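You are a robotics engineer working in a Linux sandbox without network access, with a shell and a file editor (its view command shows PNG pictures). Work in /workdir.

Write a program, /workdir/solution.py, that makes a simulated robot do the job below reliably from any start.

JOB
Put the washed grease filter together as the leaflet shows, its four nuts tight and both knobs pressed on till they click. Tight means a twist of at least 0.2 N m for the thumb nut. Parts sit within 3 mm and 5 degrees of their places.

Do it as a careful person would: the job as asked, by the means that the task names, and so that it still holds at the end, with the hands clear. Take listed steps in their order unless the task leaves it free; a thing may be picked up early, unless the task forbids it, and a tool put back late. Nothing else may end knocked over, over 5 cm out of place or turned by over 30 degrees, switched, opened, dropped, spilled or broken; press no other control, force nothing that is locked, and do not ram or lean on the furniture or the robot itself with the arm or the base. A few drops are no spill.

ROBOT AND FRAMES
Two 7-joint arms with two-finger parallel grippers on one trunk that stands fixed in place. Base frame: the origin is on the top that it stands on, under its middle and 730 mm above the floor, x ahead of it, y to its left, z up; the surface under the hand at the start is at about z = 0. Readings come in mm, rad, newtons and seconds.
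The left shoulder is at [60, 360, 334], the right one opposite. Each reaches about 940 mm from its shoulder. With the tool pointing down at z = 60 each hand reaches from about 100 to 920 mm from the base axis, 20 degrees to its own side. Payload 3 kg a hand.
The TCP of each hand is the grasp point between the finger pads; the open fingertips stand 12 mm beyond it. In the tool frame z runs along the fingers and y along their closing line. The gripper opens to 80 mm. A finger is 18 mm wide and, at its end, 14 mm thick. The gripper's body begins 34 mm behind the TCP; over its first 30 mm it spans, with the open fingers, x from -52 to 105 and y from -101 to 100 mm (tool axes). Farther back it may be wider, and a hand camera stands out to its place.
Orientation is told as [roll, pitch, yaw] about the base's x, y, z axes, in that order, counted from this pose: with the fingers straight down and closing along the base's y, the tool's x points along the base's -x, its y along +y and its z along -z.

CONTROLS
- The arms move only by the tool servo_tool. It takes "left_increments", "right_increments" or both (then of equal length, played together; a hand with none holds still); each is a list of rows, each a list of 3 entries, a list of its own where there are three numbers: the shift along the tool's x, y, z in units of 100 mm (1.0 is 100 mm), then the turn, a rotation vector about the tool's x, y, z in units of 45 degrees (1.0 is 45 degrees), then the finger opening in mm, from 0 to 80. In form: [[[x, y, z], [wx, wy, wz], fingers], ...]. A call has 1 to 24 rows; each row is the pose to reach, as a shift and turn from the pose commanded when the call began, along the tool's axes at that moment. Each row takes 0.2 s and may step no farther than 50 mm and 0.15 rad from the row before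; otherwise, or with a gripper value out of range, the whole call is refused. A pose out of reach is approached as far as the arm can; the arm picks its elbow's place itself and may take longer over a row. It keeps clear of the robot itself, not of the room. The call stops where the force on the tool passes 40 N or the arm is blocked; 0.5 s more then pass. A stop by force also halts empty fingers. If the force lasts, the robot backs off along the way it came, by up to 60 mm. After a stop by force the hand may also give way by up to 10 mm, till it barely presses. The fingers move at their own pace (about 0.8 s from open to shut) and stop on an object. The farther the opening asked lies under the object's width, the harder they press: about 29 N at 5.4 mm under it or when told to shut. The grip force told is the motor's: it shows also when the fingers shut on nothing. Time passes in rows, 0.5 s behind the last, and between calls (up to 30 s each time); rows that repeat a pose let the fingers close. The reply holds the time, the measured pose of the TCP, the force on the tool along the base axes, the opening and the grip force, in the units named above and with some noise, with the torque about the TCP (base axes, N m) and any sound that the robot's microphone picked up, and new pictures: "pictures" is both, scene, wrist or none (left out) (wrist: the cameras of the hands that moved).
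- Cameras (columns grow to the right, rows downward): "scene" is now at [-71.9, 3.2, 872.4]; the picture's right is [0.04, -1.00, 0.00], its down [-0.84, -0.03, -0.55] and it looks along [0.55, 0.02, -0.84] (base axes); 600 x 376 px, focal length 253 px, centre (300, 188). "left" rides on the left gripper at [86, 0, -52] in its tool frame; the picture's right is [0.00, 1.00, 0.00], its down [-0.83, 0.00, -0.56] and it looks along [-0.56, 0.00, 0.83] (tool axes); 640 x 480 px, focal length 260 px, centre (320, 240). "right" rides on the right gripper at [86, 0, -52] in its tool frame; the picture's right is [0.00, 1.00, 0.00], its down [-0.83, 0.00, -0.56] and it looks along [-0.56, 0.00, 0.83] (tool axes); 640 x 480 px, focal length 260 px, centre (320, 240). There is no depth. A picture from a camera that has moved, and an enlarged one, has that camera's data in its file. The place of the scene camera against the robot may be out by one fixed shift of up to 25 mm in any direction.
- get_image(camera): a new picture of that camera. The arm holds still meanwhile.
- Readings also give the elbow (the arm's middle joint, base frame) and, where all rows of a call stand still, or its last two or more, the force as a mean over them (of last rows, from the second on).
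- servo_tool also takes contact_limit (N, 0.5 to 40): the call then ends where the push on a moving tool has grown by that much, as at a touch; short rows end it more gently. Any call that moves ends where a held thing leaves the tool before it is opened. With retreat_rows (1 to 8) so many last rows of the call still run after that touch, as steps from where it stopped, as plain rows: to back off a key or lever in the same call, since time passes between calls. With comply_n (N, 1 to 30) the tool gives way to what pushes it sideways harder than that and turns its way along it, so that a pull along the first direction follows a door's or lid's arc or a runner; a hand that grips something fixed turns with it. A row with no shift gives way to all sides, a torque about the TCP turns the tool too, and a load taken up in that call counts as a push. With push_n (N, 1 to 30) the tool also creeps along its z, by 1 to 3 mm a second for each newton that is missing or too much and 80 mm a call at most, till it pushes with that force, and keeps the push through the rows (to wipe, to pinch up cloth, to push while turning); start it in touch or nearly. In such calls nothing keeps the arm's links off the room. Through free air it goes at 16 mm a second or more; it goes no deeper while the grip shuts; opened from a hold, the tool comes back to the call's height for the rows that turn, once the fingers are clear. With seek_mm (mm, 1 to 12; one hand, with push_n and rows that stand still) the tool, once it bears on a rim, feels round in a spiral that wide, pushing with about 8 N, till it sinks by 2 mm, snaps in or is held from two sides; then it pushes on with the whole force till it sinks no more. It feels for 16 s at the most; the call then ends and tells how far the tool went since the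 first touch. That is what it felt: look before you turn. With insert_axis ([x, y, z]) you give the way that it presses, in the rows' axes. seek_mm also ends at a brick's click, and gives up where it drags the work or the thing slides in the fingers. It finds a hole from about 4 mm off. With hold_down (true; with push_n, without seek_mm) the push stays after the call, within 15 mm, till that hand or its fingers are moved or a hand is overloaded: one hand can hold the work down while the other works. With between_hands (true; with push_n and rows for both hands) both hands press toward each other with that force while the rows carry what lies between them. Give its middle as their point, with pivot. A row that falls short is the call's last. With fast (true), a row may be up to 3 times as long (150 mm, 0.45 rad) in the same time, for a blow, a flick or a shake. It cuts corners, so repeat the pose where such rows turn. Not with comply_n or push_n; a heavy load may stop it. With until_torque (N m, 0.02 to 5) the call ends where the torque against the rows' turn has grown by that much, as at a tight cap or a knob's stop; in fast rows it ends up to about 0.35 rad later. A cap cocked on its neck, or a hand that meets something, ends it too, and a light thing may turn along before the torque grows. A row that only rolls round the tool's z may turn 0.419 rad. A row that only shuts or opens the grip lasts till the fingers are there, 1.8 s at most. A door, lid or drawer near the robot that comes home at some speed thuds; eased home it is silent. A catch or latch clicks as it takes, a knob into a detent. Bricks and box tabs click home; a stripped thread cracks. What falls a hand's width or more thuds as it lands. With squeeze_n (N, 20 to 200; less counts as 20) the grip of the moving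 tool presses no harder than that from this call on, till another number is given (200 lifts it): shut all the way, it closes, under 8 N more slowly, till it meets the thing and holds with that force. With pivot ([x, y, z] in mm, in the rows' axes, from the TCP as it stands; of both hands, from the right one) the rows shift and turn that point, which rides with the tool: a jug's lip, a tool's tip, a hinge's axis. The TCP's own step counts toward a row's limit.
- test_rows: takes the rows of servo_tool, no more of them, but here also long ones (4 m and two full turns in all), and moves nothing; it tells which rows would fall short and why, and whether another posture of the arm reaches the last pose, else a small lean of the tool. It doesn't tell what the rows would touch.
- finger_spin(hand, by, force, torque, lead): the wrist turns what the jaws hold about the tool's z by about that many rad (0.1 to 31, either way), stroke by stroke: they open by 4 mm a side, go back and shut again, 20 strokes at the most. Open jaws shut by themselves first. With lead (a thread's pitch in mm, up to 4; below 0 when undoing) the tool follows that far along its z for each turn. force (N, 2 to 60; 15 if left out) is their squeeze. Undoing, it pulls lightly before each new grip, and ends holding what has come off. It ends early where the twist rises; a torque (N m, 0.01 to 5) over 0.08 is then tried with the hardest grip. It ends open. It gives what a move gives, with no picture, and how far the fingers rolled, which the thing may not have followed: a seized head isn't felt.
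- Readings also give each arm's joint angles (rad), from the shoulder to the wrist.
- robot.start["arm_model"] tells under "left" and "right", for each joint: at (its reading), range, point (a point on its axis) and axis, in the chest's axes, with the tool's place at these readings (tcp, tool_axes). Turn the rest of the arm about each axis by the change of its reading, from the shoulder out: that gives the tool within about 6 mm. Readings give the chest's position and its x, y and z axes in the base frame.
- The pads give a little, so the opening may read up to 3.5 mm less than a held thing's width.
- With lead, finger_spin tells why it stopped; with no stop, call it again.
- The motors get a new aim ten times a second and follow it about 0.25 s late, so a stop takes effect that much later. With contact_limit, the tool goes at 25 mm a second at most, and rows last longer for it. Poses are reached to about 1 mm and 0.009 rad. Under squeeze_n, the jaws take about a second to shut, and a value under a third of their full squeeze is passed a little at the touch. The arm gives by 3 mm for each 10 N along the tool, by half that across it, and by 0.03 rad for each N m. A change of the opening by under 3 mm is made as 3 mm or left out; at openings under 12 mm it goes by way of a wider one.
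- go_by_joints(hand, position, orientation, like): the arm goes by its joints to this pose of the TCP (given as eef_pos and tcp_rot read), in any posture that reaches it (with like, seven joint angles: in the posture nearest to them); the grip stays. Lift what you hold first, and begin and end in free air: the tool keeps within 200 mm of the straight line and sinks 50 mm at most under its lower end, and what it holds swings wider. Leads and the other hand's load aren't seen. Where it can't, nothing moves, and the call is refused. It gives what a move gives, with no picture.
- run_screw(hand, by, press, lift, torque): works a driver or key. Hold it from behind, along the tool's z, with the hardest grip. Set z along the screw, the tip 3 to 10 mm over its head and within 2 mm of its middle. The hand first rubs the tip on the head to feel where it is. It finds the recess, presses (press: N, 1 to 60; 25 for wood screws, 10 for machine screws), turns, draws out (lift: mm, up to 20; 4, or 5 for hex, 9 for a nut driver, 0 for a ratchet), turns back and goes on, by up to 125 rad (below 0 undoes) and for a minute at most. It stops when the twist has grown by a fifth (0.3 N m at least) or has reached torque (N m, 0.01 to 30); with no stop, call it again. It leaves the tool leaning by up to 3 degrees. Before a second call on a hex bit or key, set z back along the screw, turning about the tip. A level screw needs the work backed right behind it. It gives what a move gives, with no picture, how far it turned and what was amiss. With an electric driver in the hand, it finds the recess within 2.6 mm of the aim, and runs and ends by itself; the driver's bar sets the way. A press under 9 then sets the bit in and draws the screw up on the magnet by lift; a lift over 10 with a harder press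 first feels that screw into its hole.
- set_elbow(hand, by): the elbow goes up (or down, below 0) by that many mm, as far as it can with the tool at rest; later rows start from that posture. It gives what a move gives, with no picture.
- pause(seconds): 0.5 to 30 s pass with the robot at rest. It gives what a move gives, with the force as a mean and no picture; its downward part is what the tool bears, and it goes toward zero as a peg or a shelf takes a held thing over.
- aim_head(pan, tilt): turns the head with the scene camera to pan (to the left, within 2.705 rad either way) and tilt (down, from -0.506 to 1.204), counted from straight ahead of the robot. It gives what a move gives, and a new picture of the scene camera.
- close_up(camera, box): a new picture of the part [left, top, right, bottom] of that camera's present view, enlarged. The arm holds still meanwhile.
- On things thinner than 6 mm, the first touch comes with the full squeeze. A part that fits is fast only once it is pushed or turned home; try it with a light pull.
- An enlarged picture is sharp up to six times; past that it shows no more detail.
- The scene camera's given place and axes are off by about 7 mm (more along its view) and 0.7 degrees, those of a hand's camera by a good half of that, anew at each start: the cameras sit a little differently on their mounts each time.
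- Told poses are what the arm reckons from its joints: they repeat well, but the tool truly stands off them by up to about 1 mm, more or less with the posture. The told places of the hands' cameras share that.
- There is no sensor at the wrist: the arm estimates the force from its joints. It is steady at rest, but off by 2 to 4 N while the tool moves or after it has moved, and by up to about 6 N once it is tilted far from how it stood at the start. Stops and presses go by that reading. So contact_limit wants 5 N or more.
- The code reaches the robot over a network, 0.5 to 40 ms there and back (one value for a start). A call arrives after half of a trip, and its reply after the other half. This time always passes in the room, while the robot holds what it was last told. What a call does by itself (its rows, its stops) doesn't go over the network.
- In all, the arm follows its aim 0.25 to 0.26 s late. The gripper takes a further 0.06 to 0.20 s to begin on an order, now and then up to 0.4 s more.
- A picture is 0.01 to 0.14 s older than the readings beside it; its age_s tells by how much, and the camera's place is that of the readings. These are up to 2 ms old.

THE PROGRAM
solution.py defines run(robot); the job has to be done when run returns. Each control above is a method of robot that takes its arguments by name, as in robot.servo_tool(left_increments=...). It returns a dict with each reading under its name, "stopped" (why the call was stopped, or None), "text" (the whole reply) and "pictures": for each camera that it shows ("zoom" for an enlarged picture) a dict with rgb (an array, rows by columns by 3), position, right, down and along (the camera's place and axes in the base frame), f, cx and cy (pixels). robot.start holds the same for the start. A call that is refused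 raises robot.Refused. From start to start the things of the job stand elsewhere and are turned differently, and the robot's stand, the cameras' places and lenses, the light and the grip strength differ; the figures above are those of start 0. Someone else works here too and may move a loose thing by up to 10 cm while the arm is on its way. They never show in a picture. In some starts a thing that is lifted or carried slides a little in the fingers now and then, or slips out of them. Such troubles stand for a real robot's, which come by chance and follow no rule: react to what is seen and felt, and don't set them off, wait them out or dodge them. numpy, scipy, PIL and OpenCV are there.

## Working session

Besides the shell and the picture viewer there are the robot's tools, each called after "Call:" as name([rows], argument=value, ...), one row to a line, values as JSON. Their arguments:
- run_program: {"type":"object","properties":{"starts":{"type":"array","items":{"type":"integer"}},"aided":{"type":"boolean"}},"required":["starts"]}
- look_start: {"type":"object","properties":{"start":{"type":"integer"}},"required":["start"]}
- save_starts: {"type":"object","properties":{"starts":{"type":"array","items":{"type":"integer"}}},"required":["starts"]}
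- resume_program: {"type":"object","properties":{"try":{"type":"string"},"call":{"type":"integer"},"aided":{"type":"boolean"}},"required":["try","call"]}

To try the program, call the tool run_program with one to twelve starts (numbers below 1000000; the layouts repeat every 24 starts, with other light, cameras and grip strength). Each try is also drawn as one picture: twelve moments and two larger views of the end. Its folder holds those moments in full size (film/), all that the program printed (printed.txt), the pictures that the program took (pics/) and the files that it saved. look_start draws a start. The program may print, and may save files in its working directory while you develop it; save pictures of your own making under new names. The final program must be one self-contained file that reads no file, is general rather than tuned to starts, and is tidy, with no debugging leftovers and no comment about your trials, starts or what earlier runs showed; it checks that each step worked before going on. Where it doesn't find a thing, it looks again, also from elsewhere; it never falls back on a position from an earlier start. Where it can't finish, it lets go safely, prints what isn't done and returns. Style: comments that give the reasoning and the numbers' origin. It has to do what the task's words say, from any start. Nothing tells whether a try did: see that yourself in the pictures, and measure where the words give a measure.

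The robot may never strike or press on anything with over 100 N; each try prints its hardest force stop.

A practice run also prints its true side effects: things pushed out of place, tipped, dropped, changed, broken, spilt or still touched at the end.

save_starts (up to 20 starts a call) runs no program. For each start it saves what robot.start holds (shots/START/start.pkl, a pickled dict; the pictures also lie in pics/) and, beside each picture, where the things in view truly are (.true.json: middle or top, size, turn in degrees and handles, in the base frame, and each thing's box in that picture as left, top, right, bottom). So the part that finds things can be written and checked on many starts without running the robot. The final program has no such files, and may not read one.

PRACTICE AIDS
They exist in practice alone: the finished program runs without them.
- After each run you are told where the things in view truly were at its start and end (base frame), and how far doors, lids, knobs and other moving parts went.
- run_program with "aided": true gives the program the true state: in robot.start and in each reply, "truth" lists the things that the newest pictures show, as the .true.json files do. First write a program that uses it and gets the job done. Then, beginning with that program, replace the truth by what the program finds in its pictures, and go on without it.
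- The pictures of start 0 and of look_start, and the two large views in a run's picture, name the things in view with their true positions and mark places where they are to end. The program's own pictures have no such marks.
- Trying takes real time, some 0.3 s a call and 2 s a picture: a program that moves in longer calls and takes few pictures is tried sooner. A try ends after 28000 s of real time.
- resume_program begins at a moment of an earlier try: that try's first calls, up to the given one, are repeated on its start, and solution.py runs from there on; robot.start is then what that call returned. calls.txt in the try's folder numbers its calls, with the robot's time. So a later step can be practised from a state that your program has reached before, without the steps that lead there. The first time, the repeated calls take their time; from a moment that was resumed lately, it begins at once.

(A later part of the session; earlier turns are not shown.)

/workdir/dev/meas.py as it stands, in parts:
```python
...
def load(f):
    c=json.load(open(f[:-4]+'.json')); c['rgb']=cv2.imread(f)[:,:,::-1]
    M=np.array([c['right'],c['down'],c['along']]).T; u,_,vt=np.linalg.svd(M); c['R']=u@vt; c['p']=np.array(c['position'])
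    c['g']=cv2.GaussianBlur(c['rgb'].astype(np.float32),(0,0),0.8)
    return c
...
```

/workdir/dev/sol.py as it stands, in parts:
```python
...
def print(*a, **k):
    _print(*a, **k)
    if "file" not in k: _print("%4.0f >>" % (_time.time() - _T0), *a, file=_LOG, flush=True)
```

```bash
cd /workdir && cat src/70_job.py | tail -n +331; cat dev/debug.py dev/build.sh dev/ed.py dev/lg.sh
```

```text
        arm.settle(tool @ shift(z=-24))
        if self.lower(arm, 24 * tool[:3, 2]) > 4:
            raise Miss(f"the fingers met something on their way to a {part.shape.name}")
        arm.grip(0, squeeze_n=200)
        log("shut", arm.gap, arm.read("grasp_force"), show(inverse(tool) @ arm.tool))
        arm.load, arm.grasp, arm.held = part, grip, inverse(tool) @ part.place
        if part.shape in ROUND:
            arm.held = inverse(grip.tool)
        bench.loose.remove(part)
        if not arm.holds:
            raise Miss(f"the fingers didn't close on the {part.shape.name}")
        return arm, direct

    def lay_aside(self, arm, measure=True):
        part = arm.load
        unhindered(arm.move(self.raised(arm, arm.aim)))
        if measure:
            self.inspect_load(arm)
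        tool = plan_aside(self.bench, arm, part.shape, arm.held, arm.grasp.opening)
        log("aside", show(tool @ DOWN), "part", show(tool @ arm.held))
        self.travel(arm, shift(z=14) @ tool)
        arm.settle(shift(z=14) @ tool)
        self.lower(arm, -14 * Z)
        if not arm.holds:
            raise Miss(f"the {part.shape.name} has left the fingers")
        self.bench.loose.append(Part(part.shape, arm.tool @ arm.held, 1.0))
        arm.grip(arm.grasp.opening)
        arm.load = None

    # -- putting in

    def holding(self, arm, place):
        """The tool's pose that holds the load at a pose given in the frame's axes."""
        return self.bench.frame @ place @ inverse(arm.held)

    def astray(self, arm, way):
        """The load's pose in the axes of its seat."""
        return inverse(self.bench.frame @ way) @ arm.tool @ arm.held

    def line_up(self, arm, way, entry):
        """Go to where the load is about to meet the frame, and measure there once more."""
        if crowding(self.bench, arm, arm.grasp.release, self.holding(arm, way)) == np.inf:
            raise Miss(f"the {arm.load.shape.name} has slid too far in the fingers")
        unhindered(arm.move(self.holding(arm, entry)))
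        if arm.load.shape in (SHORT, LONG):
            self.inspect_frame(arm)
        else:                      # too little of the frame shows from here
            self.inspect_load(arm)
        if arm.error(self.holding(arm, entry)) > 3:
            unhindered(arm.move(self.holding(arm, entry)))
        arm.settle(self.holding(arm, entry))

    def lay_baffle(self, arm, seat, way):
        """A baffle has about a millimetre of play along its length, and the motors aim no finer
        than that. So the end under the camera goes in first, slanting and short of its wall;
        it slides up to the wall, and then the other end comes down."""
        toward, half = np.sign(arm.held[0, 0]), seat.shape.size[0] / 2
        inside = (UPPER_LEDGE if seat.shape is SHORT else RIM) - seat.place[2, 3] - 4

        def slanted(slant, short_by, height):
            return way @ turned_about(shift(-toward * short_by, 0, height),
                                      (toward * half, 0, height), turn(toward * slant * Y))

        entry = slanted(0.1, 1.5, seat.lead_in + 3)
        stages = [slanted(0.1, 1.5, z) for z in np.linspace(seat.lead_in + 1, inside, 7)]
        stages += [slanted(0.1, -0.3, inside)] * 2
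        stages += [slanted(0.1 * part, -0.3, inside * part) for part in np.linspace(1, 0, 7)[1:]]
        stages += [slanted(0, 0, -1)]
        self.travel(arm, self.raised(arm, self.holding(arm, entry)))
        self.inspect_frame(arm)
        for _ in range(3):
            self.line_up(arm, way, entry)
            offset = arm.aim @ inverse(self.holding(arm, entry))
            reply = arm.follow([offset @ self.holding(arm, stage) for stage in stages], contact_limit=12)
            if reply["stopped"] and self.astray(arm, way)[2, 3] < 8:
                self.push(arm, 6, comply_n=3)          # it is in, but rubs on a wall
            self.inspect_frame(arm)
            log("seated", reply["stopped"], arm.read("wrist_force"), show(self.astray(arm, way)))
            # Caught on a ledge or tooth, an end would be 8 mm up at least.
            if apply(self.astray(arm, way), [half * X, -half * X])[:, 2].max() < 5.5:
                return
            unhindered(arm.move_by(20 * Z, 10.0))
        raise Miss(f"the {seat.shape.name} doesn't go in")

    def push(self, arm, force, **options):
        reply = arm.call("servo_tool", **arm.rows([arm.aim] * 5), push_n=force, **options)
        arm.aim = arm.tool
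        log("push", force, options, reply["stopped"], reply.get("heard"), reply.get(f"the {arm.side} tool went since the first touch"))
        return reply

    def put_over(self, arm, seat, way):
        """Lower a bar, nut or knob over its studs or pin till it bears. Gives its height."""
        *off, height = self.astray(arm, way)[:3, 3]
        if seat.shape in ROUND and length(off) < 4 and height < seat.lead_in:
            return height          # it was let go there before, and may be partly on
        entry = shift(z=seat.lead_in + 4) @ way
        above = self.raised(arm, self.holding(arm, entry))
        if seat.shape is BAR:      # from here the camera sees the nearer studs past the bar
            above = shift(*(self.bench.frame - above)[:2, 3] / 2, 25) @ above @ shift(-70)
        self.travel(arm, above)
        self.inspect_frame(arm)
        self.travel(arm, self.raised(arm, self.holding(arm, entry)))
        self.line_up(arm, way, entry)
        self.lower(arm, -(seat.lead_in + 5) * Z)
        log("lowered", arm.read("wrist_force"), show(self.astray(arm, way)))
        return self.astray(arm, way)[2, 3]

    def lay_bar(self, arm, seat, way):
        if self.put_over(arm, seat, way) > seat.lead_in - 3:         # it lies on the studs' ends
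            self.push(arm, 10, seek_mm=4)
        elif self.astray(arm, way)[2, 3] > 2:                        # it rubs on them
            self.push(arm, 8, comply_n=3)
        log("bar", show(self.astray(arm, way)))
        if self.astray(arm, way)[2, 3] > seat.lead_in - 6:
            raise Miss("the clamp bar doesn't go over the studs")

    def screw_nut(self, arm, seat, way):
        """The nut slips 10 mm over the stud, and then has some seven turns of thread to go."""
        if self.put_over(arm, seat, way) > 11:
            self.push(arm, 5, seek_mm=3)
        height = self.astray(arm, way)[2, 3]
        log("nut", show(self.astray(arm, way)))
        if height > 11:
            raise Miss("the thumb nut doesn't go over the stud")
        # Pads that took the nut squarely tell its axis better than the camera does.
        axis = apply(arm.tool @ arm.held, NUT.size[2] * Z)
        if length(axis[:2] - arm.tool[:2, 3]) < 2.5:
            axis[:2] = arm.tool[:2, 3]
        self.let_go(arm)
        unhindered(arm.move(tool_at(axis, heading(-arm.tool[:3, 0]))))
        self.tighten(arm, axis, height)

    def tighten(self, arm, axis, height):
        """Turn the nut down, stroke by stroke. The grip is light at first, so that it slips
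        before it harms the thread. The nut is tight when two firm strokes in a row are stopped
        by the twist; the reading's noise alone doesn't do that."""
        first, last = self.sweep(arm, axis - height * Z)
        lowest, opening = axis[2] - height + 0.5, NUT.size[0] + 8
        sunk, stops, arm.opening = 0.0, 0, opening
        for _ in range(int(14 * 2 * np.pi / (first - last))):       # twice the turns it takes
            firm = sunk > height - 3
            unhindered(arm.roll(axis, first, 0))
            arm.grip(0, squeeze_n=40 if firm else 20)
            if abs(arm.gap - NUT.size[0]) > 3.5:
                raise Miss("the thumb nut isn't between the fingers")
            sink = min(axis[2] - lowest, THREAD_PITCH * (first - last) / (2 * np.pi))
            reply = arm.roll(axis, last, sink, until_torque=TWIST)
            sunk += THREAD_PITCH * (first - arm.lean_and_twist(arm.tool)[1]) / (2 * np.pi)
            # The arm gives by 0.15 mm for each newton sideways, which tells of an axis that is off.
            force = np.array(arm.read("wrist_force")) * (1, 1, 0)
            log("stroke", sunk, firm, arm.gap, arm.read("wrist_force"), arm.tool[:3, 3], reply["stopped"])
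            axis = np.r_[axis[:2], max(arm.tool[2, 3], lowest)] + 0.12 * force * (length(force) > 5)
            arm.grip(opening, squeeze_n=200)
            stops = stops + 1 if "torque grew" in (reply["stopped"] or "") else 0
            if firm and stops >= 2:
                return
        raise Miss("the thumb nut doesn't come tight")

    def sweep(self, arm, place):
        """The longest run of twists in which the hand is free at a place: from and to."""
        twists = np.linspace(2.6, -2.6, 27)
        runs = [[]]
        for twist in twists:
            tool = tool_at(place, arm.mid_yaw(place) + twist)
            if separation(make_hand(40.0), tool, LEAFLET, self.bench.leaflet) > 6:
                runs[-1].append(twist)
            else:
                runs.append([])
        run = max(runs, key=len)
        if len(run) < 3:
            raise Miss("there is no room to turn the thumb nut")
        return run[0], run[-1]

    def press_knob(self, arm, seat, way):
        """The knob bears on the pin's head and has to be pushed over it."""
        self.put_over(arm, seat, way)
        for options in (dict(comply_n=3), dict(seek_mm=4)):
            if self.push(arm, 30, **options).get("heard") or self.astray(arm, way)[2, 3] < 4:
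                log("knob", show(self.astray(arm, way)))
                return
            arm.move_by(10 * Z)
        raise Miss("the knob doesn't click")

    def confirm(self, arm, seat, way):
        """Let go, and see that the part sits where it should. One view can't tell an end that
        is raised from one that is nearer, so there are two, 70 mm apart across the part."""
        bench, shape = self.bench, seat.shape
        if arm.load:
            self.let_go(arm)
        unhindered(arm.move_by(50 * Z))
        views = [arm.view(arm.snap([0, 0, *HAND_PICTURE]))]
        inward = np.sign(apply(inverse(arm.aim), bench.frame[:3, 3])[1]) or 1
        self.travel(arm, shift(z=60) @ arm.aim @ shift(y=70 * inward))
        views.append(arm.view(arm.snap([0, 0, *HAND_PICTURE])))
        frame = self.fit_frame(views, bench.frame, [(shape, bench.frame @ way)])
        if frame.support < 0.35:
            raise Miss("the frame isn't where it was")
        bench.frame = frame.place
        goal, ends = bench.frame @ way, shape.size[0] / 2 * np.array([X, -X])
        guesses = [shift(z=z) @ goal for z in (0, 4, 8, 16)]
        if shape not in ROUND:     # either end may be caught on something
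            guesses += [goal @ turned_about(np.eye(4), end, turn(np.sign(end[0]) * z / shape.size[0] * Y))
                        for end in ends for z in (8, 16, 25)]
        fit = best_fit(shape, guesses, views, (2, 1.5), (1, 0.7, 0.5),
                       slack=(1.5, 1.5, 2, 0.02, 0.02, 0.02), others=bench.things())
        off = inverse(goal) @ fit.place
        log("confirm", shape.name, round(fit.support, 2), show(off), "frame", frame.support)
        for view in views: keep(view, [(shape, fit.place)])
        if fit.support < 0.35 or np.linalg.norm(apply(off, ends) - ends, axis=1).max() > 4.5:
            raise Miss(f"the {shape.name} doesn't sit in its place")
        seat.filled, self.missing = True, None


def run(robot):
    job = Job(robot)
    try:
        job.work()
    except Lost as reason:
        print(f"Giving up: {reason}.")
    for arm in job.arms:
        try:
            job.free_hand(arm)
            job.park(arm)
        except Miss as miss:
            print(f"While clearing away: {miss}.")
    missing = [seat.shape.name for seat in job.bench.seats if not seat.filled]
    print("Not done: " + ", ".join(missing) + "." if missing else "The filter is together.")

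import time as _time
np.set_printoptions(precision=2, suppress=True, linewidth=200)
_T0 = _time.time(); _N = [0]; _LOG = open("log.txt", "a")
def log(*a):
    a = [x[:x.index(" (")].replace("stopped in row ", "stop") + x[x.index("):"):][1:26] if isinstance(x, str) and x.startswith("stopped in row") else x for x in a]
    print(f"{_time.time()-_T0:4.0f}", *[round(float(x), 2) if isinstance(x, (float, np.floating)) else x for x in a], flush=True, file=_LOG)
def show(p):
    return "(%.1f %.1f %.1f|%.1f %.1f %.1f)" % (*p[:3, 3], *np.degrees(turn_of(p)))
def keep(view, items):
    im = np.clip(255 * (view.rgb[:, :, ::-1] / 255) ** 0.75, 0, 255).astype(np.uint8).copy()
    for sh, pl in items:
        P, N, off, w = match_edges(sh, pl, view, 0.6)
        for u, q in zip(view.project(P)[0], w):
            cv2.circle(im, tuple(np.round(u * 16).astype(int).tolist()), 14, (0, 255, 0) if q > .4 else (0, 0, 255), -1, cv2.LINE_AA, 4)
    _N[0] += 1
    cv2.imwrite(f"k{_N[0]:03d}.jpg", im); print("k%d" % _N[0], end=" ", file=_LOG)
import pickle as _pickle
def dump(tag, views, shape, point, things):
    _pickle.dump(dict(views=[(dict(v.picture, rgb=np.asarray(v.rgb).astype(np.uint8)), v.mount) for v in views], shape=shape.name, point=point, things=[(s.name, p) for s, p in things]), open(f"{tag}{_N[0]:03d}.pkl", "wb"))
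import builtins; _print = builtins.print
def print(*a, **k):
    _print(*a, **k)
    if "file" not in k: _print("%4.0f >>" % (_time.time() - _T0), *a, file=_LOG, flush=True)
cd /workdir; cat src/*.py dev/debug.py $@ > solution.py; cp solution.py dev/sol.py
def sub(f,a,b):
    f='/workdir/src/'+{'H':'10_head','S':'20_shapes','V':'30_vision','F':'40_find','A':'50_arm','P':'60_plan','J':'70_job'}[f]+'.py'
    s=open(f).read(); assert s.count(a)==1,(f,a[:60],s.count(a)); open(f,'w').write(s.replace(a,b))
def between(f,a,b,new):
    f='/workdir/src/'+{'H':'10_head','S':'20_shapes','V':'30_vision','F':'40_find','A':'50_arm','P':'60_plan','J':'70_job'}[f]+'.py'
    s=open(f).read(); assert s.count(a)==1,(f,a[:60],s.count(a)); i=s.index(a); j=s.index(b,i+1) if b else len(s); open(f,'w').write(s[:i]+new+s[j:])
# usage: lg.sh run pattern before after
grep -n -m${5:-1} -B$3 -A$4 -E "$2" /workdir/runs/$1/log.txt | sed 's/stopped in row \([0-9]*\) ([a-z]* hand)/stop\1/; s/; the commanded pose.*//; s/ q3 .*//; s/np.float64//g' | cut -d- -f2- | cut -c1-${6:-190}
```

```bash
cd /workdir && ls runs | tail -8; for s in 0 1 2 5; do echo "== $s"; grep -n -A8 "pick.*\|knob" runs/025_start$s/log.txt | grep -E "push|knob|lowered|!!" | tail -22 | cut -c1-200; done
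```

```text
023_start1
024_start1
025_start0
025_start1
025_start2
025_start4
025_start5
025_start8
== 0
251:k157 2884 >> Trying again: no way to take a knob.
254:2955 inspect knob 0.63 (419.9 -126.1 20.3|-93.0 -0.2 0.1) was (420.1 -126.1 20.3|-92.9 -0.1 0.0)
255:k158 2956 >> Trying again: no way to take a knob.
258:3026 inspect knob 0.6 (419.1 -126.0 20.8|-94.6 -0.9 0.8) was (419.9 -126.1 20.3|-93.0 -0.2 0.1)
259:k159 3027 >> Trying again: no way to take a knob.
262:3087 inspect knob 0.69 (418.7 -126.4 20.8|-94.7 -1.0 0.8) was (419.1 -126.0 20.8|-94.6 -0.9 0.8)
263:k160 3087 >> Trying again: no way to take a knob.
266:3159 inspect knob 0.58 (419.1 -125.8 21.1|-95.9 -1.3 1.2) was (418.7 -126.4 20.8|-94.7 -1.0 0.8)
267:k161 3160 >> Trying again: no way to take a knob.
270:3241 inspect knob 0.66 (418.8 -126.6 21.3|-96.8 -0.1 0.0) was (419.1 -125.8 21.1|-95.9 -1.3 1.2)
271:k162 3242 >> Trying again: no way to take a knob.
274:3324 inspect knob 0.71 (549.1 -354.8 8.2|0.2 -0.2 0.4) was (548.3 -355.4 7.9|-0.1 -0.3 -0.5)
276:3328 inspect knob 0.77 (548.9 -354.8 8.2|0.1 0.2 0.3) was (549.0 -354.8 8.2|0.0 -0.0 0.4)
281-k167 3390 lowered [0.3, 1.6, -0.4] (-0.3 -0.5 10.7|0.1 0.0 -0.0)
282-3398 push 30 {'comply_n': 3} None None None
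283:3398 knob (5.2 -1.1 2.4|-0.2 0.0 -0.0)
284:3412 confirm knob 0.23 (-0.3 -1.4 6.1|-0.2 0.4 0.0) frame 0.56
285:k168 k169 3412 >> Trying again: the knob doesn't sit in its place.
287:k170 k171 k172 3501 inspect knob 0.89 (355.4 20.5 2.9|-0.3 87.8 0.3) was (354.9 20.1 3.1|-1.3 88.7 1.3)
288:k173 3501 >> Trying again: no way to take a knob.
291:3546 >> Giving up: a knob doesn't get to its place.
292:3566 >> Not done: knob, knob.
== 1
148-k112  820 lowered [-0.3, -0.2, -0.3] (-0.7 0.2 19.6|0.2 0.2 -0.2)
149- 866 push 5 {'seek_mm': 3} None None [-0.4, 0.9, -9.7]
172-k119 1220 lowered [-1.5, -0.2, 1.2] (-0.1 0.1 16.8|-0.0 0.1 0.1)
173-1231 push 5 {'seek_mm': 3} stop5: it sank and bears again None [-0.5, 1.5, -10.3]
198-k131 1548 lowered [-2.2, -0.4, 1.9] (-0.5 -0.5 17.0|0.1 -0.1 0.1)
199-1574 push 5 {'seek_mm': 3} stop5: it sank and bears again None [-0.7, 1.5, -9.8]
219-k138 1915 lowered [-1.3, 0.3, 1.5] (-0.1 0.2 17.9|-0.0 -0.1 -0.2)
220-1926 push 5 {'seek_mm': 3} stop5: it sank and bears again None [-0.2, 1.5, -10.2]
232:k139 k140 2250 inspect knob 0.84 (460.4 -349.7 8.2|-0.1 -0.0 -0.4) was (459.7 -350.4 7.9|-0.6 -0.5 -0.2)
234:2256 inspect knob 0.84 (460.5 -349.2 8.4|0.2 0.1 -0.5) was (460.4 -349.7 8.2|-0.0 -0.0 -0.4)
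239-k145 2291 lowered [-0.7, -0.2, 1.2] (1.3 0.6 8.9|0.0 -0.0 0.1)
240-2297 !! None snap
241-2297 push 30 {'comply_n': 3} None snap None
242:2297 knob (2.5 0.2 -0.1|0.1 0.1 0.2)
243:2307 confirm knob 0.73 (0.5 -0.1 1.5|-0.1 0.2 -0.0) frame 0.74
244:k146 k147 2316 inspect knob 0.75 (426.4 -419.1 8.4|0.3 -0.2 0.6) was (425.6 -420.7 7.9|-0.7 0.3 0.0)
246:2321 inspect knob 0.76 (426.8 -418.9 8.5|-0.2 -0.3 0.7) was (426.3 -419.2 8.4|0.0 -0.0 0.6)
251-k152 2357 lowered [-0.4, -0.2, 1.9] (0.5 0.3 7.9|-0.0 -0.2 -0.1)
252-2360 !! None snap
253-2360 push 30 {'comply_n': 3} None snap None
254:2360 knob (0.8 0.2 -0.5|-0.7 -0.4 -0.1)
255:2366 confirm knob 0.76 (0.8 0.5 0.6|-0.2 0.1 -0.0) frame 0.75
== 2
131- 797 push 10 {'seek_mm': 4} stop5: it sank and bears again None [0.6, -2.4, -26.1]
141-k109  843 lowered [0.4, -1.1, 1.2] (-0.3 0.5 7.1|0.3 0.2 0.3)
160-k116 1212 lowered [-1.8, 1.8, 1.4] (-0.3 0.4 17.7|-0.1 -0.1 0.0)
161-1221 push 5 {'seek_mm': 3} stop5: it sank and bears again None [-0.6, 2.0, -10.1]
206-k139 1647 lowered [-0.4, 1.2, 0.9] (-0.4 0.2 7.2|0.1 -0.0 0.1)
231-k149 1996 lowered [-1.5, -0.1, 0.2] (-0.5 0.5 18.2|-0.2 -0.1 -0.2)
232-2013 push 5 {'seek_mm': 3} stop5: it sank and bears again None [-0.2, 1.4, -10.1]
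245:2366 inspect knob 0.71 (412.5 -347.8 8.4|0.1 -0.0 -0.9) was (410.3 -348.6 7.9|-0.7 0.8 0.6)
247:2371 inspect knob 0.73 (413.3 -347.6 8.4|0.1 0.1 -0.8) was (412.5 -347.9 8.4|-0.0 0.0 -0.9)
252-k156 2407 lowered [1.2, -0.6, -0.6] (0.3 -0.3 9.7|0.1 0.2 0.1)
253-2413 push 30 {'comply_n': 3} None None None
254:2413 knob (1.2 0.4 -0.4|-0.1 0.0 0.3)
255:2420 confirm knob 0.69 (1.8 1.3 1.9|-0.1 0.3 -0.0) frame 0.67
256:k157 k158 2428 inspect knob 0.69 (350.2 -353.4 8.3|0.8 -0.6 0.5) was (346.9 -354.3 7.9|-0.3 1.1 -0.3)
258:2435 inspect knob 0.73 (349.9 -353.5 8.4|0.6 0.2 0.1) was (350.0 -353.7 8.3|0.0 -0.0 0.5)
262:2471 inspect knob 0.57 (637.8 10.1 8.3|0.1 0.2 -0.6) was (638.2 9.5 8.3|0.7 -0.6 -179.3)
264:2478 inspect knob 0.71 (637.7 9.6 8.4|-0.0 -0.0 -0.6) was (637.8 10.1 8.3|0.0 0.0 -0.6)
269-k166 2515 lowered [-0.5, -2.5, 0.5] (-1.1 -0.8 1.2|0.2 0.2 -0.0)
270-2520 !! None snap
271-2520 push 30 {'comply_n': 3} None snap None
272:2520 knob (-2.1 -1.2 -2.8|-0.1 0.7 -0.2)
273:2528 confirm knob 0.49 (-0.9 -2.0 1.0|-0.6 -0.2 -0.0) frame 0.7
== 5
154-k119 1138 lowered [-0.3, 1.6, 2.3] (-0.3 -0.5 17.1|0.1 0.1 0.2)
155-1154 push 5 {'seek_mm': 3} stop5: it sank and bears again None [-0.4, 0.4, -8.8]
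179-k126 1485 lowered [-0.5, 1.6, 0.7] (0.2 0.2 17.4|-0.1 -0.1 -0.1)
180-1498 push 5 {'seek_mm': 3} stop5: it sank and bears again None [-0.7, 1.7, -10.0]
199-k133 1809 lowered [-0.1, 0.4, 0.3] (0.5 -0.0 17.8|-0.1 -0.4 -0.2)
200-1830 push 5 {'seek_mm': 3} stop5: it sank and bears again None [-0.4, 0.9, -9.5]
239-k152 2438 lowered [-0.1, 0.5, 0.2] (0.2 -0.2 17.4|-0.0 -0.2 -0.2)
240-2446 push 5 {'seek_mm': 3} stop5: it sank and bears again None [-0.3, 1.3, -10.1]
271:k158 k159 3076 inspect knob 0.77 (487.3 -398.3 8.3|0.1 0.1 -0.0) was (486.2 -400.8 8.0|-2.1 -1.2 -0.3)
273:3080 inspect knob 0.76 (487.4 -397.8 8.2|-0.2 0.0 -0.0) was (487.3 -398.3 8.3|0.0 0.0 -0.0)
278-k164 3106 lowered [-0.3, -0.5, 1.1] (0.8 0.4 1.6|0.2 -0.0 -0.3)
279-3110 !! None snap
280-3110 push 30 {'comply_n': 3} None snap None
281:3110 knob (0.8 0.8 -2.1|-0.2 -0.2 -0.3)
282:3118 confirm knob 0.71 (0.6 0.1 0.2|-0.5 -0.0 -0.0) frame 0.77
284:3134 inspect knob 0.72 (647.5 -372.8 8.4|0.2 0.3 0.0) was (647.9 -375.2 8.0|-0.1 -0.1 -0.0)
286:3139 inspect knob 0.76 (647.3 -372.9 8.4|-0.2 -0.0 -0.0) was (647.5 -372.9 8.4|-0.0 -0.0 0.0)
291-k171 3164 lowered [-1.0, 0.9, -0.2] (-0.7 0.2 8.6|0.2 -0.1 -0.2)
292-3169 !! None snap
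293-3169 push 30 {'comply_n': 3} None snap None
294:3169 knob (-1.6 -0.7 -2.3|-0.1 0.2 0.1)
295:3179 confirm knob 0.58 (0.2 -1.5 1.4|0.2 -0.2 0.0) frame 0.75
```

```bash
cd /workdir && tail -60 runs/025_start8/log.txt | cut -c1-210; tail -30 runs/025_start8/calls.txt | cut -c1-250
```

```text
1599 nut (-0.6 -0.7 7.9|0.5 0.0 -0.1)
1631 stroke 0.83 False 24.8 [-0.9, -0.1, -0.5] [ 361.3 -228.2   72.9] None
1664 stroke 1.66 False 24.8 [-0.7, 0.1, 2.3] [ 361.3 -228.3   71.9] None
1697 stroke 2.48 False 24.8 [0.0, -2.1, 1.9] [ 361.4 -228.4   71.5] None
1729 stroke 3.31 False 24.8 [-0.5, 1.1, 1.5] [ 361.3 -228.4   70.9] None
1758 stroke 4.14 False 24.8 [-1.9, -1.7, 3.5] [ 361.2 -228.1   70.7] None
1791 stroke 4.97 False 24.8 [-0.2, 0.9, 1.7] [ 361.3 -228.5   70.6] None
1826 stroke 5.79 True 24.6 [-1.1, -1.3, 0.8] [ 361.4 -228.5   70.1] None
1846 stroke 6.04 True 24.8 [-0.8, -1.6, 0.0] [ 361.6 -228.7   70.4] stop7: the torque grew by the 
1877 stroke 6.87 True 24.6 [-3.4, -0.7, 6.0] [ 361.2 -227.9   71.2] None
1895 stroke 6.95 True 24.6 [-3.5, -0.5, 2.0] [ 361.4 -228.1   71.4] stop3: the torque grew by the 
1911 stroke 7.37 True 24.6 [1.3, -3.4, 1.9] [ 361.  -228.5   71.5] stop9: the torque grew by the 
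1920 confirm thumb nut 0.64 (-1.6 -0.6 2.0|-0.6 0.4 0.0) frame 0.73
k145 k146 1934 inspect thumb nut 0.79 (513.9 382.1 12.9|-88.6 -4.1 4.3) was (512.2 381.2 12.4|-90.4 -4.9 4.8)
k147 1935 pick left False (-0.0 -3.4 12.9|30.3 -30.3 86.2) 39.0
1945 inspect thumb nut 0.34 (513.6 381.0 13.5|-92.1 -5.0 4.9) was (513.9 382.1 12.9|-88.6 -4.1 4.3)
k148 1945 >> Trying again: a thumb nut doesn't lie as it was thought to.
1957 untwisted [-0.4, 0.0, 0.4, 2.0, -0.0, 1.1, 0.0] (-0.4 0.2 -0.0|0.1 -0.1 -0.0)
1971 fallen [(0.47, 81, '(512.8 381.0 13.1|-89.2 -4.2 4.2)'), (0.47, 79, '(512.8 381.0 13.2|-89.3 -4.2 4.0)'), (0.39, 44, '(511.1 380.0 18.3|-89.4 -4.1 4.1)')]
k149 k150 k151 1986 inspect thumb nut 0.84 (514.3 379.7 13.6|-90.4 -4.4 4.4) was (512.8 381.0 13.1|-89.2 -4.2 4.2)
k152 1986 pick left False (0.0 -3.2 12.8|31.7 -31.7 85.9) 39.0
1988 inspect thumb nut 0.68 (514.8 380.4 13.6|-88.2 -4.8 5.0) was (514.3 379.7 13.6|-90.4 -4.4 4.4)
k153 1995 shut 24.6 30.8 (-1.0 0.2 0.3|-0.1 -0.3 0.2)
1999 load 0.87 (2.2 -0.1 -0.8|0.1 0.1 -0.0) in hand (8.1 -0.1 10.9|3 gap 24.6
k154 2007 aside (456.3 158.4 24.4|7.9 -29.3 29.3) part (455.0 157.6 10.9|-9.6 5.5 -59.8)
2092 inspect thumb nut 0.74 (455.4 158.8 8.9|-1.3 -2.6 0.4) was (455.0 157.0 10.5|-9.6 5.7 -59.8)
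k155 2103 pick left False (-0.2 0.2 13.9|-2.0 -4.7 -45.4) 39.0
2107 inspect thumb nut 0.83 (454.7 159.9 9.5|0.4 0.4 0.9) was (454.9 159.0 8.9|-0.0 -0.0 0.4)
k156 2117 shut 25.3 30.8 (-0.1 -0.1 0.2|-0.1 0.1 -0.1)
2122 load 0.81 (0.6 0.1 0.4|0.0 0.5 -0.0) in hand (1.7 0.1 14.2|-2 gap 25.3
k157 2125 aside (456.3 158.4 22.4|0.0 -5.0 0.0) part (455.9 158.5 8.0|0.2 0.5 45.4)
2165 inspect thumb nut 0.71 (457.7 158.4 8.9|-1.6 -2.5 -1.3) was (456.3 158.3 9.0|-0.0 0.4 45.7)
k158 2175 pick left False (-0.2 0.1 13.9|-0.9 -4.9 -21.2) 39.0
2178 inspect thumb nut 0.81 (458.1 159.1 9.5|0.1 -3.0 0.4) was (457.2 158.7 8.9|-0.0 -0.0 -1.3)
k159 2187 shut 25.3 31.1 (0.3 -0.2 -0.3|-0.1 0.2 0.0)
2192 load 0.8 (0.1 0.1 0.7|-0.0 0.4 0.0) in hand (1.2 0.1 14.5|-1 gap 25.3
k160 2196 aside (456.3 158.4 22.6|0.0 -5.0 0.0) part (456.4 158.5 8.0|0.1 0.3 21.2)
2231 inspect thumb nut 0.71 (457.5 158.6 9.0|-1.8 -2.3 -0.8) was (456.3 158.5 8.8|0.0 0.6 21.1)
k161 2241 pick left False (-0.2 0.1 13.8|-0.9 -4.9 -21.7) 39.0
2246 inspect thumb nut 0.82 (457.9 158.5 9.8|-1.6 -2.7 -1.6) was (457.0 158.9 9.0|-0.0 -0.0 -0.8)
k162 2256 shut 24.8 31.0 (0.1 -0.3 0.0|-0.2 0.1 0.2)
2258 >> Trying again: stopped in row 2 (left hand): the held thing left the tool; the commanded pose is now the measured one.
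2264 >> While starting over: a pose was out of reach.
2267 >> Trying again: a pose was out of reach.
2280 >> While starting over: a pose was out of reach.
2305 parts k0.7(261 -385) k0.6(382 -488) t0.3(677 199)
2329 >> Trying again: a pose was out of reach.
2340 >> While starting over: a pose was out of reach.
2367 parts k0.8(266 -386) k0.6(382 -488) t0.3(677 199)
2391 >> Trying again: a pose was out of reach.
2400 >> While starting over: a pose was out of reach.
2424 parts k0.8(266 -386) k0.6(382 -488) t0.3(677 199)
2434 >> Trying again: a pose was out of reach.
2439 >> While starting over: a pose was out of reach.
2462 parts k0.8(266 -386) k0.6(382 -488) t0.3(677 199)
2480 >> Trying again: a pose was out of reach.
2487 >> While starting over: a pose was out of reach.
2487 >> Giving up: a thumb nut doesn't get to its place.
2491 >> While clearing away: a pose was out of reach.
2491 >> Not done: thumb nut, thumb nut, knob, knob.
746 963.9 s close_up
747 963.9 s close_up
748 963.9 s close_up
749 963.9 s close_up
750 982.9 s servo_tool
751 983.6 s servo_tool
752 984.7 s servo_tool
753 984.8 s close_up
754 984.8 s close_up
755 984.8 s close_up
756 984.8 s close_up
757 985.6 s servo_tool
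758 986.3 s servo_tool
759 987.5 s servo_tool
760 987.5 s close_up
761 987.5 s close_up
762 987.5 s close_up
763 987.6 s close_up
764 1007.0 s servo_tool
765 1007.8 s servo_tool
766 1008.9 s servo_tool
767 1008.9 s close_up
768 1009.0 s close_up
769 1009.0 s close_up
770 1009.0 s close_up
771 1009.8 s servo_tool
772 1010.5 s servo_tool
773 1012.7 s servo_tool
774 1013.4 s servo_tool
775 1014.1 s servo_tool
```

```bash
cd /workdir && ls runs/025_start8 | grep -v "^k" ; ls runs/025_start8/film; ls runs/025_start8/pics | tail -5; cat runs/025_start8/printed.txt | tail -30 | cut -c1-300; sed -n 690,746p runs/025_start8/calls.txt | tr '\n' ';'
```

```text
calls.txt
film
film.png
log.txt
pics
printed.txt
search022.pkl
search110.pkl
search129.pkl
search148.pkl
solution.py
00_0s.png
01_50s.png
02_87s.png
03_141s.png
04_176s.png
05_245s.png
06_306s.png
07_423s.png
08_543s.png
09_674s.png
10_936s.png
11_1014s.png
817_zoom.png
818_zoom.json
818_zoom.png
819_zoom.json
819_zoom.png
Trying again: a short baffle doesn't lie as it was thought to.
Trying again: the clamp bar doesn't sit in its place.
Trying again: a thumb nut doesn't lie as it was thought to.
Trying again: a thumb nut doesn't lie as it was thought to.
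Trying again: stopped in row 2 (left hand): the held thing left the tool; the commanded pose is now the measured one.
While starting over: a pose was out of reach.
Trying again: a pose was out of reach.
While starting over: a pose was out of reach.
Trying again: a pose was out of reach.
While starting over: a pose was out of reach.
Trying again: a pose was out of reach.
While starting over: a pose was out of reach.
Trying again: a pose was out of reach.
While starting over: a pose was out of reach.
Trying again: a pose was out of reach.
While starting over: a pose was out of reach.
Giving up: a thumb nut doesn't get to its place.
While clearing away: a pose was out of reach.
Not done: thumb nut, thumb nut, knob, knob.
690 900.0 s test_rows;691 900.0 s test_rows;692 900.3 s test_rows;693 900.3 s test_rows;694 900.6 s test_rows;695 900.7 s test_rows;696 901.0 s test_rows;697 901.1 s test_rows;698 902.0 s servo_tool;699 902.0 s close_up;700 902.8 s servo_tool;701 903.5 s servo_tool;702 906.6 s servo_tool;703 907.8 s servo_tool;704 908.7 s servo_tool;705 910.0 s servo_tool;706 911.3 s servo_tool;707 912.0 s servo_tool;708 912.8 s servo_tool;709 913.5 s servo_tool;710 915.7 s servo_tool;711 915.7 s close_up;712 915.7 s close_up;713 915.8 s close_up;714 915.8 s close_up;715 916.5 s servo_tool;716 917.3 s servo_tool;717 918.4 s servo_tool;718 918.4 s close_up;719 918.5 s close_up;720 918.5 s close_up;721 918.5 s close_up;722 935.8 s servo_tool;723 936.5 s servo_tool;724 937.7 s servo_tool;725 937.7 s close_up;726 937.7 s close_up;727 937.7 s close_up;728 937.8 s close_up;729 938.5 s servo_tool;730 939.3 s servo_tool;731 940.4 s servo_tool;732 940.4 s close_up;733 940.4 s close_up;734 940.5 s close_up;735 940.5 s close_up;736 959.2 s servo_tool;737 960.0 s servo_tool;738 961.1 s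 servo_tool;739 961.1 s close_up;740 961.1 s close_up;741 961.2 s close_up;742 961.2 s close_up;743 962.0 s servo_tool;744 962.7 s servo_tool;745 963.8 s servo_tool;746 963.9 s close_up;
```

View /workdir/runs/025_start8/film/10_936s.png

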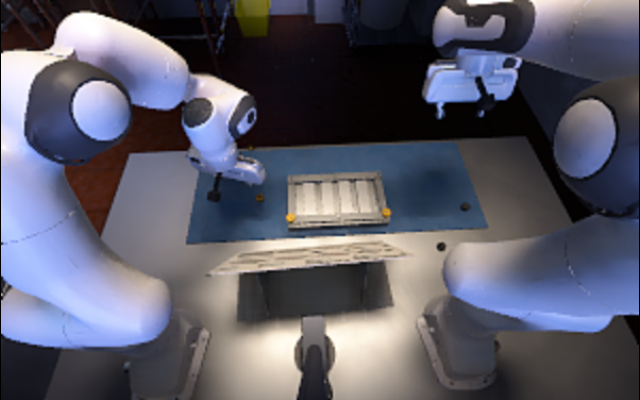

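```bash
cd /workdir && python3 - <<'E'
import json,glob
for f in sorted(glob.glob('runs/025_start8/pics/*.json'))[-75:]:
    d=json.load(open(f)); print(f[-14:], {k:(v if not isinstance(v,list) else [round(x,2) for x in v]) for k,v in d.items() if k in('position','along','camera')})
E
```

```text
/394_zoom.json {'position': [508.8, -177.8, 138.2], 'along': [-0.0, 0.57, -0.82]}
/395_zoom.json {'position': [508.8, -177.8, 138.2], 'along': [-0.0, 0.57, -0.82]}
/402_zoom.json {'position': [508.8, -173.9, 155.1], 'along': [-0.01, 0.58, -0.81]}
/404_zoom.json {'position': [439.0, -174.8, 214.7], 'along': [-0.0, 0.58, -0.81]}
/410_zoom.json {'position': [407.0, 409.4, 178.6], 'along': [0.13, -0.46, -0.88]}
/414_zoom.json {'position': [409.0, 455.3, 54.9], 'along': [0.16, -0.92, -0.35]}
/417_zoom.json {'position': [353.0, 397.1, 334.4], 'along': [0.29, 0.01, -0.96]}
/419_zoom.json {'position': [452.6, 328.8, 335.2], 'along': [0.29, 0.0, -0.96]}
/422_zoom.json {'position': [353.5, 257.8, 334.7], 'along': [0.29, 0.0, -0.96]}
/425_zoom.json {'position': [352.2, 285.1, 160.5], 'along': [0.55, 0.32, -0.77]}
/428_zoom.json {'position': [359.1, 281.3, 118.8], 'along': [0.47, 0.31, -0.83]}
/436_zoom.json {'position': [359.7, 138.1, 146.4], 'along': [0.0, -0.56, -0.83]}
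/437_zoom.json {'position': [359.7, 138.1, 146.4], 'along': [0.0, -0.56, -0.83]}
/441_zoom.json {'position': [359.6, 140.7, 139.6], 'along': [0.01, -0.54, -0.84]}
/487_zoom.json {'position': [293.1, -2.0, 168.9], 'along': [0.43, 0.36, -0.82]}
/489_zoom.json {'position': [338.5, -55.3, 228.9], 'along': [0.43, 0.36, -0.82]}
/492_zoom.json {'position': [580.8, 200.5, 167.8], 'along': [0.4, 0.4, -0.82]}
/495_zoom.json {'position': [584.0, 197.8, 119.3], 'along': [0.38, 0.41, -0.83]}
/502_zoom.json {'position': [337.5, -146.5, 146.6], 'along': [0.15, -0.54, -0.83]}
/503_zoom.json {'position': [337.6, -146.6, 146.7], 'along': [0.15, -0.54, -0.83]}
/506_zoom.json {'position': [338.8, -144.8, 135.3], 'along': [0.15, -0.55, -0.82]}
/560_zoom.json {'position': [390.2, -145.9, 173.2], 'along': [-0.19, -0.53, -0.83]}
/562_zoom.json {'position': [455.9, -168.9, 233.1], 'along': [-0.19, -0.53, -0.83]}
/568_zoom.json {'position': [499.8, 494.5, 107.8], 'along': [0.1, -0.93, -0.36]}
/573_zoom.json {'position': [510.3, 413.5, 145.9], 'along': [0.03, -0.27, -0.96]}
/576_zoom.json {'position': [414.5, 462.0, 335.3], 'along': [0.29, 0.0, -0.96]}
/580_zoom.json {'position': [514.7, 392.2, 334.3], 'along': [0.29, -0.0, -0.96]}
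/582_zoom.json {'position': [413.6, 322.3, 335.0], 'along': [0.29, 0.0, -0.96]}
/586_zoom.json {'position': [512.7, 376.9, 211.6], 'along': [0.03, -0.27, -0.96]}
/589_zoom.json {'position': [509.8, 410.4, 145.3], 'along': [0.03, -0.27, -0.96]}
/595_zoom.json {'position': [515.3, 376.4, 196.3], 'along': [0.02, -0.27, -0.96]}
/652_zoom.json {'position': [387.5, 221.4, 159.2], 'along': [0.47, -0.43, -0.77]}
/662_zoom.json {'position': [387.2, 226.9, 110.2], 'along': [0.45, -0.45, -0.77]}
/668_zoom.json {'position': [389.8, 225.1, 138.3], 'along': [0.45, -0.44, -0.78]}
/695_zoom.json {'position': [370.2, 194.6, 158.2], 'along': [0.59, -0.25, -0.77]}
/705_zoom.json {'position': [368.9, 194.9, 111.8], 'along': [0.58, -0.24, -0.78]}
/710_zoom.json {'position': [372.7, 194.1, 138.4], 'along': [0.58, -0.24, -0.78]}
/736_zoom.json {'position': [370.5, 195.3, 158.9], 'along': [0.59, -0.25, -0.77]}
/746_zoom.json {'position': [368.4, 195.8, 111.0], 'along': [0.58, -0.25, -0.77]}
/758_zoom.json {'position': [432.2, -329.7, 485.1], 'along': [0.29, -0.0, -0.96]}
/759_zoom.json {'position': [432.2, -329.8, 485.2], 'along': [0.29, -0.0, -0.96]}
/760_zoom.json {'position': [432.3, -329.7, 485.4], 'along': [0.29, -0.0, -0.96]}
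/761_zoom.json {'position': [432.3, -329.7, 485.5], 'along': [0.29, -0.0, -0.96]}
/765_zoom.json {'position': [425.4, -386.8, 396.0], 'along': [0.29, 0.0, -0.96]}
/766_zoom.json {'position': [425.3, -386.8, 396.0], 'along': [0.29, 0.0, -0.96]}
/767_zoom.json {'position': [425.3, -386.8, 395.9], 'along': [0.29, 0.0, -0.96]}
/768_zoom.json {'position': [425.3, -386.8, 395.9], 'along': [0.29, 0.0, -0.96]}
/773_zoom.json {'position': [432.2, -329.6, 484.8], 'along': [0.3, -0.0, -0.96]}
/774_zoom.json {'position': [432.3, -329.6, 484.8], 'along': [0.3, -0.0, -0.96]}
/775_zoom.json {'position': [432.3, -329.7, 484.7], 'along': [0.3, -0.0, -0.96]}
/776_zoom.json {'position': [432.3, -329.7, 484.7], 'along': [0.3, -0.0, -0.96]}
/780_zoom.json {'position': [425.9, -386.6, 395.1], 'along': [0.29, 0.0, -0.96]}
/781_zoom.json {'position': [425.9, -386.5, 395.1], 'along': [0.29, 0.0, -0.96]}
/782_zoom.json {'position': [425.9, -386.5, 395.0], 'along': [0.29, 0.0, -0.96]}
/783_zoom.json {'position': [425.9, -386.5, 395.0], 'along': [0.29, 0.0, -0.96]}
/787_zoom.json {'position': [432.0, -329.4, 484.7], 'along': [0.29, -0.0, -0.96]}
/788_zoom.json {'position': [432.0, -329.2, 484.9], 'along': [0.29, -0.0, -0.96]}
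/789_zoom.json {'position': [432.0, -329.1, 485.0], 'along': [0.29, -0.0, -0.96]}
/790_zoom.json {'position': [432.0, -329.1, 485.1], 'along': [0.29, -0.0, -0.96]}
/794_zoom.json {'position': [425.1, -387.0, 395.5], 'along': [0.29, -0.0, -0.96]}
/795_zoom.json {'position': [425.1, -387.0, 395.4], 'along': [0.29, -0.0, -0.96]}
/796_zoom.json {'position': [425.1, -387.0, 395.4], 'along': [0.29, -0.0, -0.96]}
/797_zoom.json {'position': [425.1, -386.9, 395.4], 'along': [0.29, -0.0, -0.96]}
/801_zoom.json {'position': [432.7, -328.9, 484.8], 'along': [0.29, -0.0, -0.96]}
/802_zoom.json {'position': [432.7, -328.9, 484.8], 'along': [0.29, -0.0, -0.96]}
/803_zoom.json {'position': [432.7, -328.9, 484.8], 'along': [0.29, -0.0, -0.96]}
/804_zoom.json {'position': [432.8, -328.9, 484.8], 'along': [0.29, -0.0, -0.96]}
/809_zoom.json {'position': [425.2, -385.9, 395.2], 'along': [0.29, -0.0, -0.96]}
/810_zoom.json {'position': [425.2, -385.9, 395.2], 'along': [0.29, -0.0, -0.96]}
/811_zoom.json {'position': [425.2, -385.8, 395.2], 'along': [0.29, -0.0, -0.96]}
/812_zoom.json {'position': [425.1, -385.8, 395.2], 'along': [0.29, -0.0, -0.96]}
/816_zoom.json {'position': [433.1, -329.7, 484.8], 'along': [0.29, -0.01, -0.96]}
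/817_zoom.json {'position': [433.2, -329.7, 484.8], 'along': [0.29, -0.0, -0.96]}
/818_zoom.json {'position': [433.2, -329.7, 484.9], 'along': [0.29, -0.0, -0.96]}
/819_zoom.json {'position': [433.2, -329.7, 484.9], 'along': [0.29, -0.0, -0.96]}
```

```bash
cd /workdir && grep -h "!!" runs/02*/log.txt | sed 's/^.*!!//' | cut -c1-60 | sort | uniq -c; grep -E "stroke|nut \(|>>|confirm thumb" runs/025_start5/log.txt | cut -c1-120 | sed 's/the torque grew.*/TQ/'
```

```text
      5  None snap
      1  stop15: the force on the tool p None
 321 >> Trying again: stopped in row 2 (right hand): the held thing left the tool; the commanded pose is now the measure
 872 >> Trying again: stopped in row 2 (left hand): the held thing left the tool; the commanded pose is now the measured
1154 nut (0.5 -0.5 8.0|0.3 0.0 0.2)
1185 stroke 0.83 False 24.8 [-1.6, -3.1, -1.1] [371.2 170.9  72.7] None
1210 stroke 1.66 False 24.8 [-3.4, 0.9, 1.6] [371.1 171.1  71.5] None
1225 stroke 2.48 False 24.8 [-4.1, -0.1, 0.8] [370.9 171.1  70.4] None
1239 stroke 3.31 False 24.8 [-0.5, -1.1, 1.2] [371.3 170.8  69.5] None
1259 stroke 4.14 False 24.8 [1.4, -3.4, 1.6] [371.2 171.   68.2] None
1280 stroke 4.97 False 25.0 [2.1, 0.1, -0.2] [371.  171.1  68.1] None
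1301 stroke 5.8 False 24.8 [-0.9, -2.6, 0.7] [371.2 171.   66.8] None
1320 stroke 6.13 True 24.8 [-1.2, 0.6, -0.1] [371.  171.2  66. ] stop8: TQ
1347 stroke 6.88 True 24.8 [-0.4, -0.4, -0.5] [371.6 171.1  66.7] stop15: the force on the tool p
1371 stroke 7.39 True 25.0 [-1.0, -0.5, 0.5] [371.2 171.3  66.4] stop11: TQ
1400 stroke 8.22 True 24.8 [-1.2, -2.5, 0.2] [371.6 171.1  66.3] None
1414 stroke 8.24 True 25.0 [-2.5, 0.9, 2.1] [371.  171.4  66.3] stop3: TQ
1432 stroke 8.59 True 25.0 [-2.4, 0.8, 1.4] [371.3 171.   65.8] stop8: TQ
1441 confirm thumb nut 0.63 (-0.1 1.3 1.8|-0.7 0.7 0.0) frame 0.57
1498 nut (-1.2 1.4 7.3|-0.1 -0.4 -0.1)
1520 stroke 0.83 False 25.5 [-0.8, 0.5, 3.4] [ 369.9 -110.1   72.7] None
1545 stroke 1.66 False 25.5 [-0.5, 0.0, 1.1] [ 369.9 -110.2   72.4] None
1569 stroke 2.48 False 25.0 [0.6, 0.1, 2.5] [ 369.9 -109.8   72.3] None
1600 stroke 3.31 False 24.8 [-0.2, 1.5, -0.8] [ 369.9 -110.2   71.9] None
1632 stroke 4.14 False 24.8 [0.1, 1.9, 1.1] [ 369.4 -109.6   71.7] None
1667 stroke 4.97 False 24.8 [-0.9, -1.4, 0.6] [ 369.6 -109.9   71.4] None
1702 stroke 5.8 True 24.8 [-1.2, 1.6, 1.3] [ 369.5 -109.8   71. ] None
1731 stroke 6.1 True 25.0 [-0.2, 1.2, 1.9] [ 369.6 -110.4   71.1] stop7: TQ
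1750 stroke 6.39 True 24.8 [-0.1, -0.6, -0.2] [ 369.5 -110.2   71.2] stop7: TQ
1759 confirm thumb nut 0.57 (-0.7 0.6 0.5|0.2 0.4 -0.0) frame 0.74
1830 nut (-0.2 0.6 8.2|-0.0 -0.4 -0.2)
1859 stroke 0.83 False 25.0 [0.7, -4.0, -1.4] [518.5 171.2  71.9] None
1900 stroke 1.66 False 24.8 [-2.2, -3.2, -1.7] [517.4 172.1  71. ] None
1924 stroke 2.49 False 24.8 [-2.0, -2.0, -1.0] [517.7 172.   70.4] None
1947 stroke 3.31 False 24.8 [-2.3, 0.8, 0.8] [517.4 172.3  69.7] None
1970 stroke 4.14 False 24.8 [-6.1, -0.7, 1.3] [517.6 172.4  69. ] None
1996 stroke 4.97 False 24.8 [1.3, -2.2, 3.0] [518.2 171.9  68.7] None
2022 stroke 5.8 False 24.8 [-2.0, -3.1, 0.9] [517.5 172.   68.2] None
2057 stroke 6.63 True 25.0 [-3.9, 0.9, 3.6] [517.5 172.4  67.7] None
2095 stroke 7.45 True 25.2 [-2.0, -0.3, 1.0] [517.9 172.1  67.2] None
2136 stroke 8.28 True 25.2 [-0.7, 0.7, -0.8] [517.9 172.6  66.7] None
2155 stroke 8.33 True 25.2 [-2.0, 2.1, 0.9] [517.9 172.6  66.2] stop4: TQ
2191 stroke 9.15 True 25.2 [-0.4, 0.6, 1.1] [518.2 172.5  66.2] None
2214 stroke 9.28 True 25.0 [-2.1, 1.0, 1.5] [518.2 172.8  66.1] stop4: TQ
2230 stroke 9.41 True 25.0 [-0.9, -0.3, 0.0] [517.5 172.6  66. ] stop4: TQ
2241 confirm thumb nut 0.63 (1.0 -1.4 1.4|-0.4 -0.6 -0.0) frame 0.76
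k139 2342 >> Trying again: a thumb nut doesn't lie as it was thought to.
2394 >> Trying again: stopped in row 3 (left hand): the held thing left the tool; the commanded pose is now the measured
2446 nut (-0.9 -0.4 7.5|0.1 -0.1 -0.2)
2467 stroke 0.83 False 25.0 [4.5, -3.2, -0.5] [ 518.2 -109.8   72.5] None
2498 stroke 1.66 False 24.8 [-1.4, 0.4, 1.0] [ 517.6 -109.1   71.3] None
2521 stroke 2.49 False 25.0 [-3.5, 2.5, -1.2] [ 517.7 -108.6   70.6] None
2547 stroke 3.31 False 24.8 [-4.3, 1.7, 0.4] [ 517.4 -108.7   69.8] None
2574 stroke 4.14 False 24.8 [-1.7, 2.9, 1.0] [ 517.6 -108.9   69.4] None
2604 stroke 4.97 False 24.8 [-3.7, 0.7, 0.7] [ 517.6 -108.7   68.4] None
2634 stroke 5.8 True 24.8 [1.2, 2.5, 1.6] [ 517.7 -109.3   68. ] None
2668 stroke 6.63 True 25.0 [-4.0, 1.5, 2.6] [ 517.8 -109.    67.5] None
2687 stroke 6.65 True 25.2 [-0.7, 0.3, 0.7] [ 518.2 -108.5   67.5] stop3: TQ
2725 stroke 7.48 True 25.0 [-4.8, -0.1, 3.4] [ 517.8 -108.9   66.9] None
2762 stroke 8.31 True 25.2 [-2.2, 0.5, -1.3] [ 517.7 -109.    66.4] None
2801 stroke 9.13 True 25.2 [-3.4, -0.2, -0.4] [ 518.1 -109.2   66.5] None
2842 stroke 9.96 True 25.2 [-2.1, 1.3, 0.6] [ 518.7 -109.1   66.5] None
2862 stroke 10.0 True 25.0 [0.0, -1.7, 0.9] [ 517.6 -109.8   66.3] stop4: TQ
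2897 stroke 10.83 True 25.2 [-1.9, -2.8, 1.5] [ 518.5 -108.7   66.9] None
2915 stroke 10.96 True 25.0 [-2.4, 0.1, 2.8] [ 518.6 -108.9   67.4] stop4: TQ
2918 >> Trying again: the thumb nut doesn't come tight.
2982 nut (-0.1 -1.6 1.5|0.3 0.1 -15.7)
3007 stroke 0.83 True 24.8 [-0.9, -2.8, -0.6] [ 518.4 -109.8   67. ] None
3030 stroke 1.65 True 24.8 [-0.7, -3.2, 0.4] [ 518.6 -110.5   67.2] None
3045 stroke 1.74 True 25.0 [-0.8, 1.9, -0.7] [ 519.  -109.8   67.9] stop3: TQ
3063 stroke 2.16 True 25.2 [-1.3, -0.8, -0.6] [ 518.3 -109.9   67. ] stop10: TQ
3071 confirm thumb nut 0.58 (0.3 0.6 1.4|-0.4 -1.1 -0.0) frame 0.64
k172 k173 3187 >> The filter is together.
```

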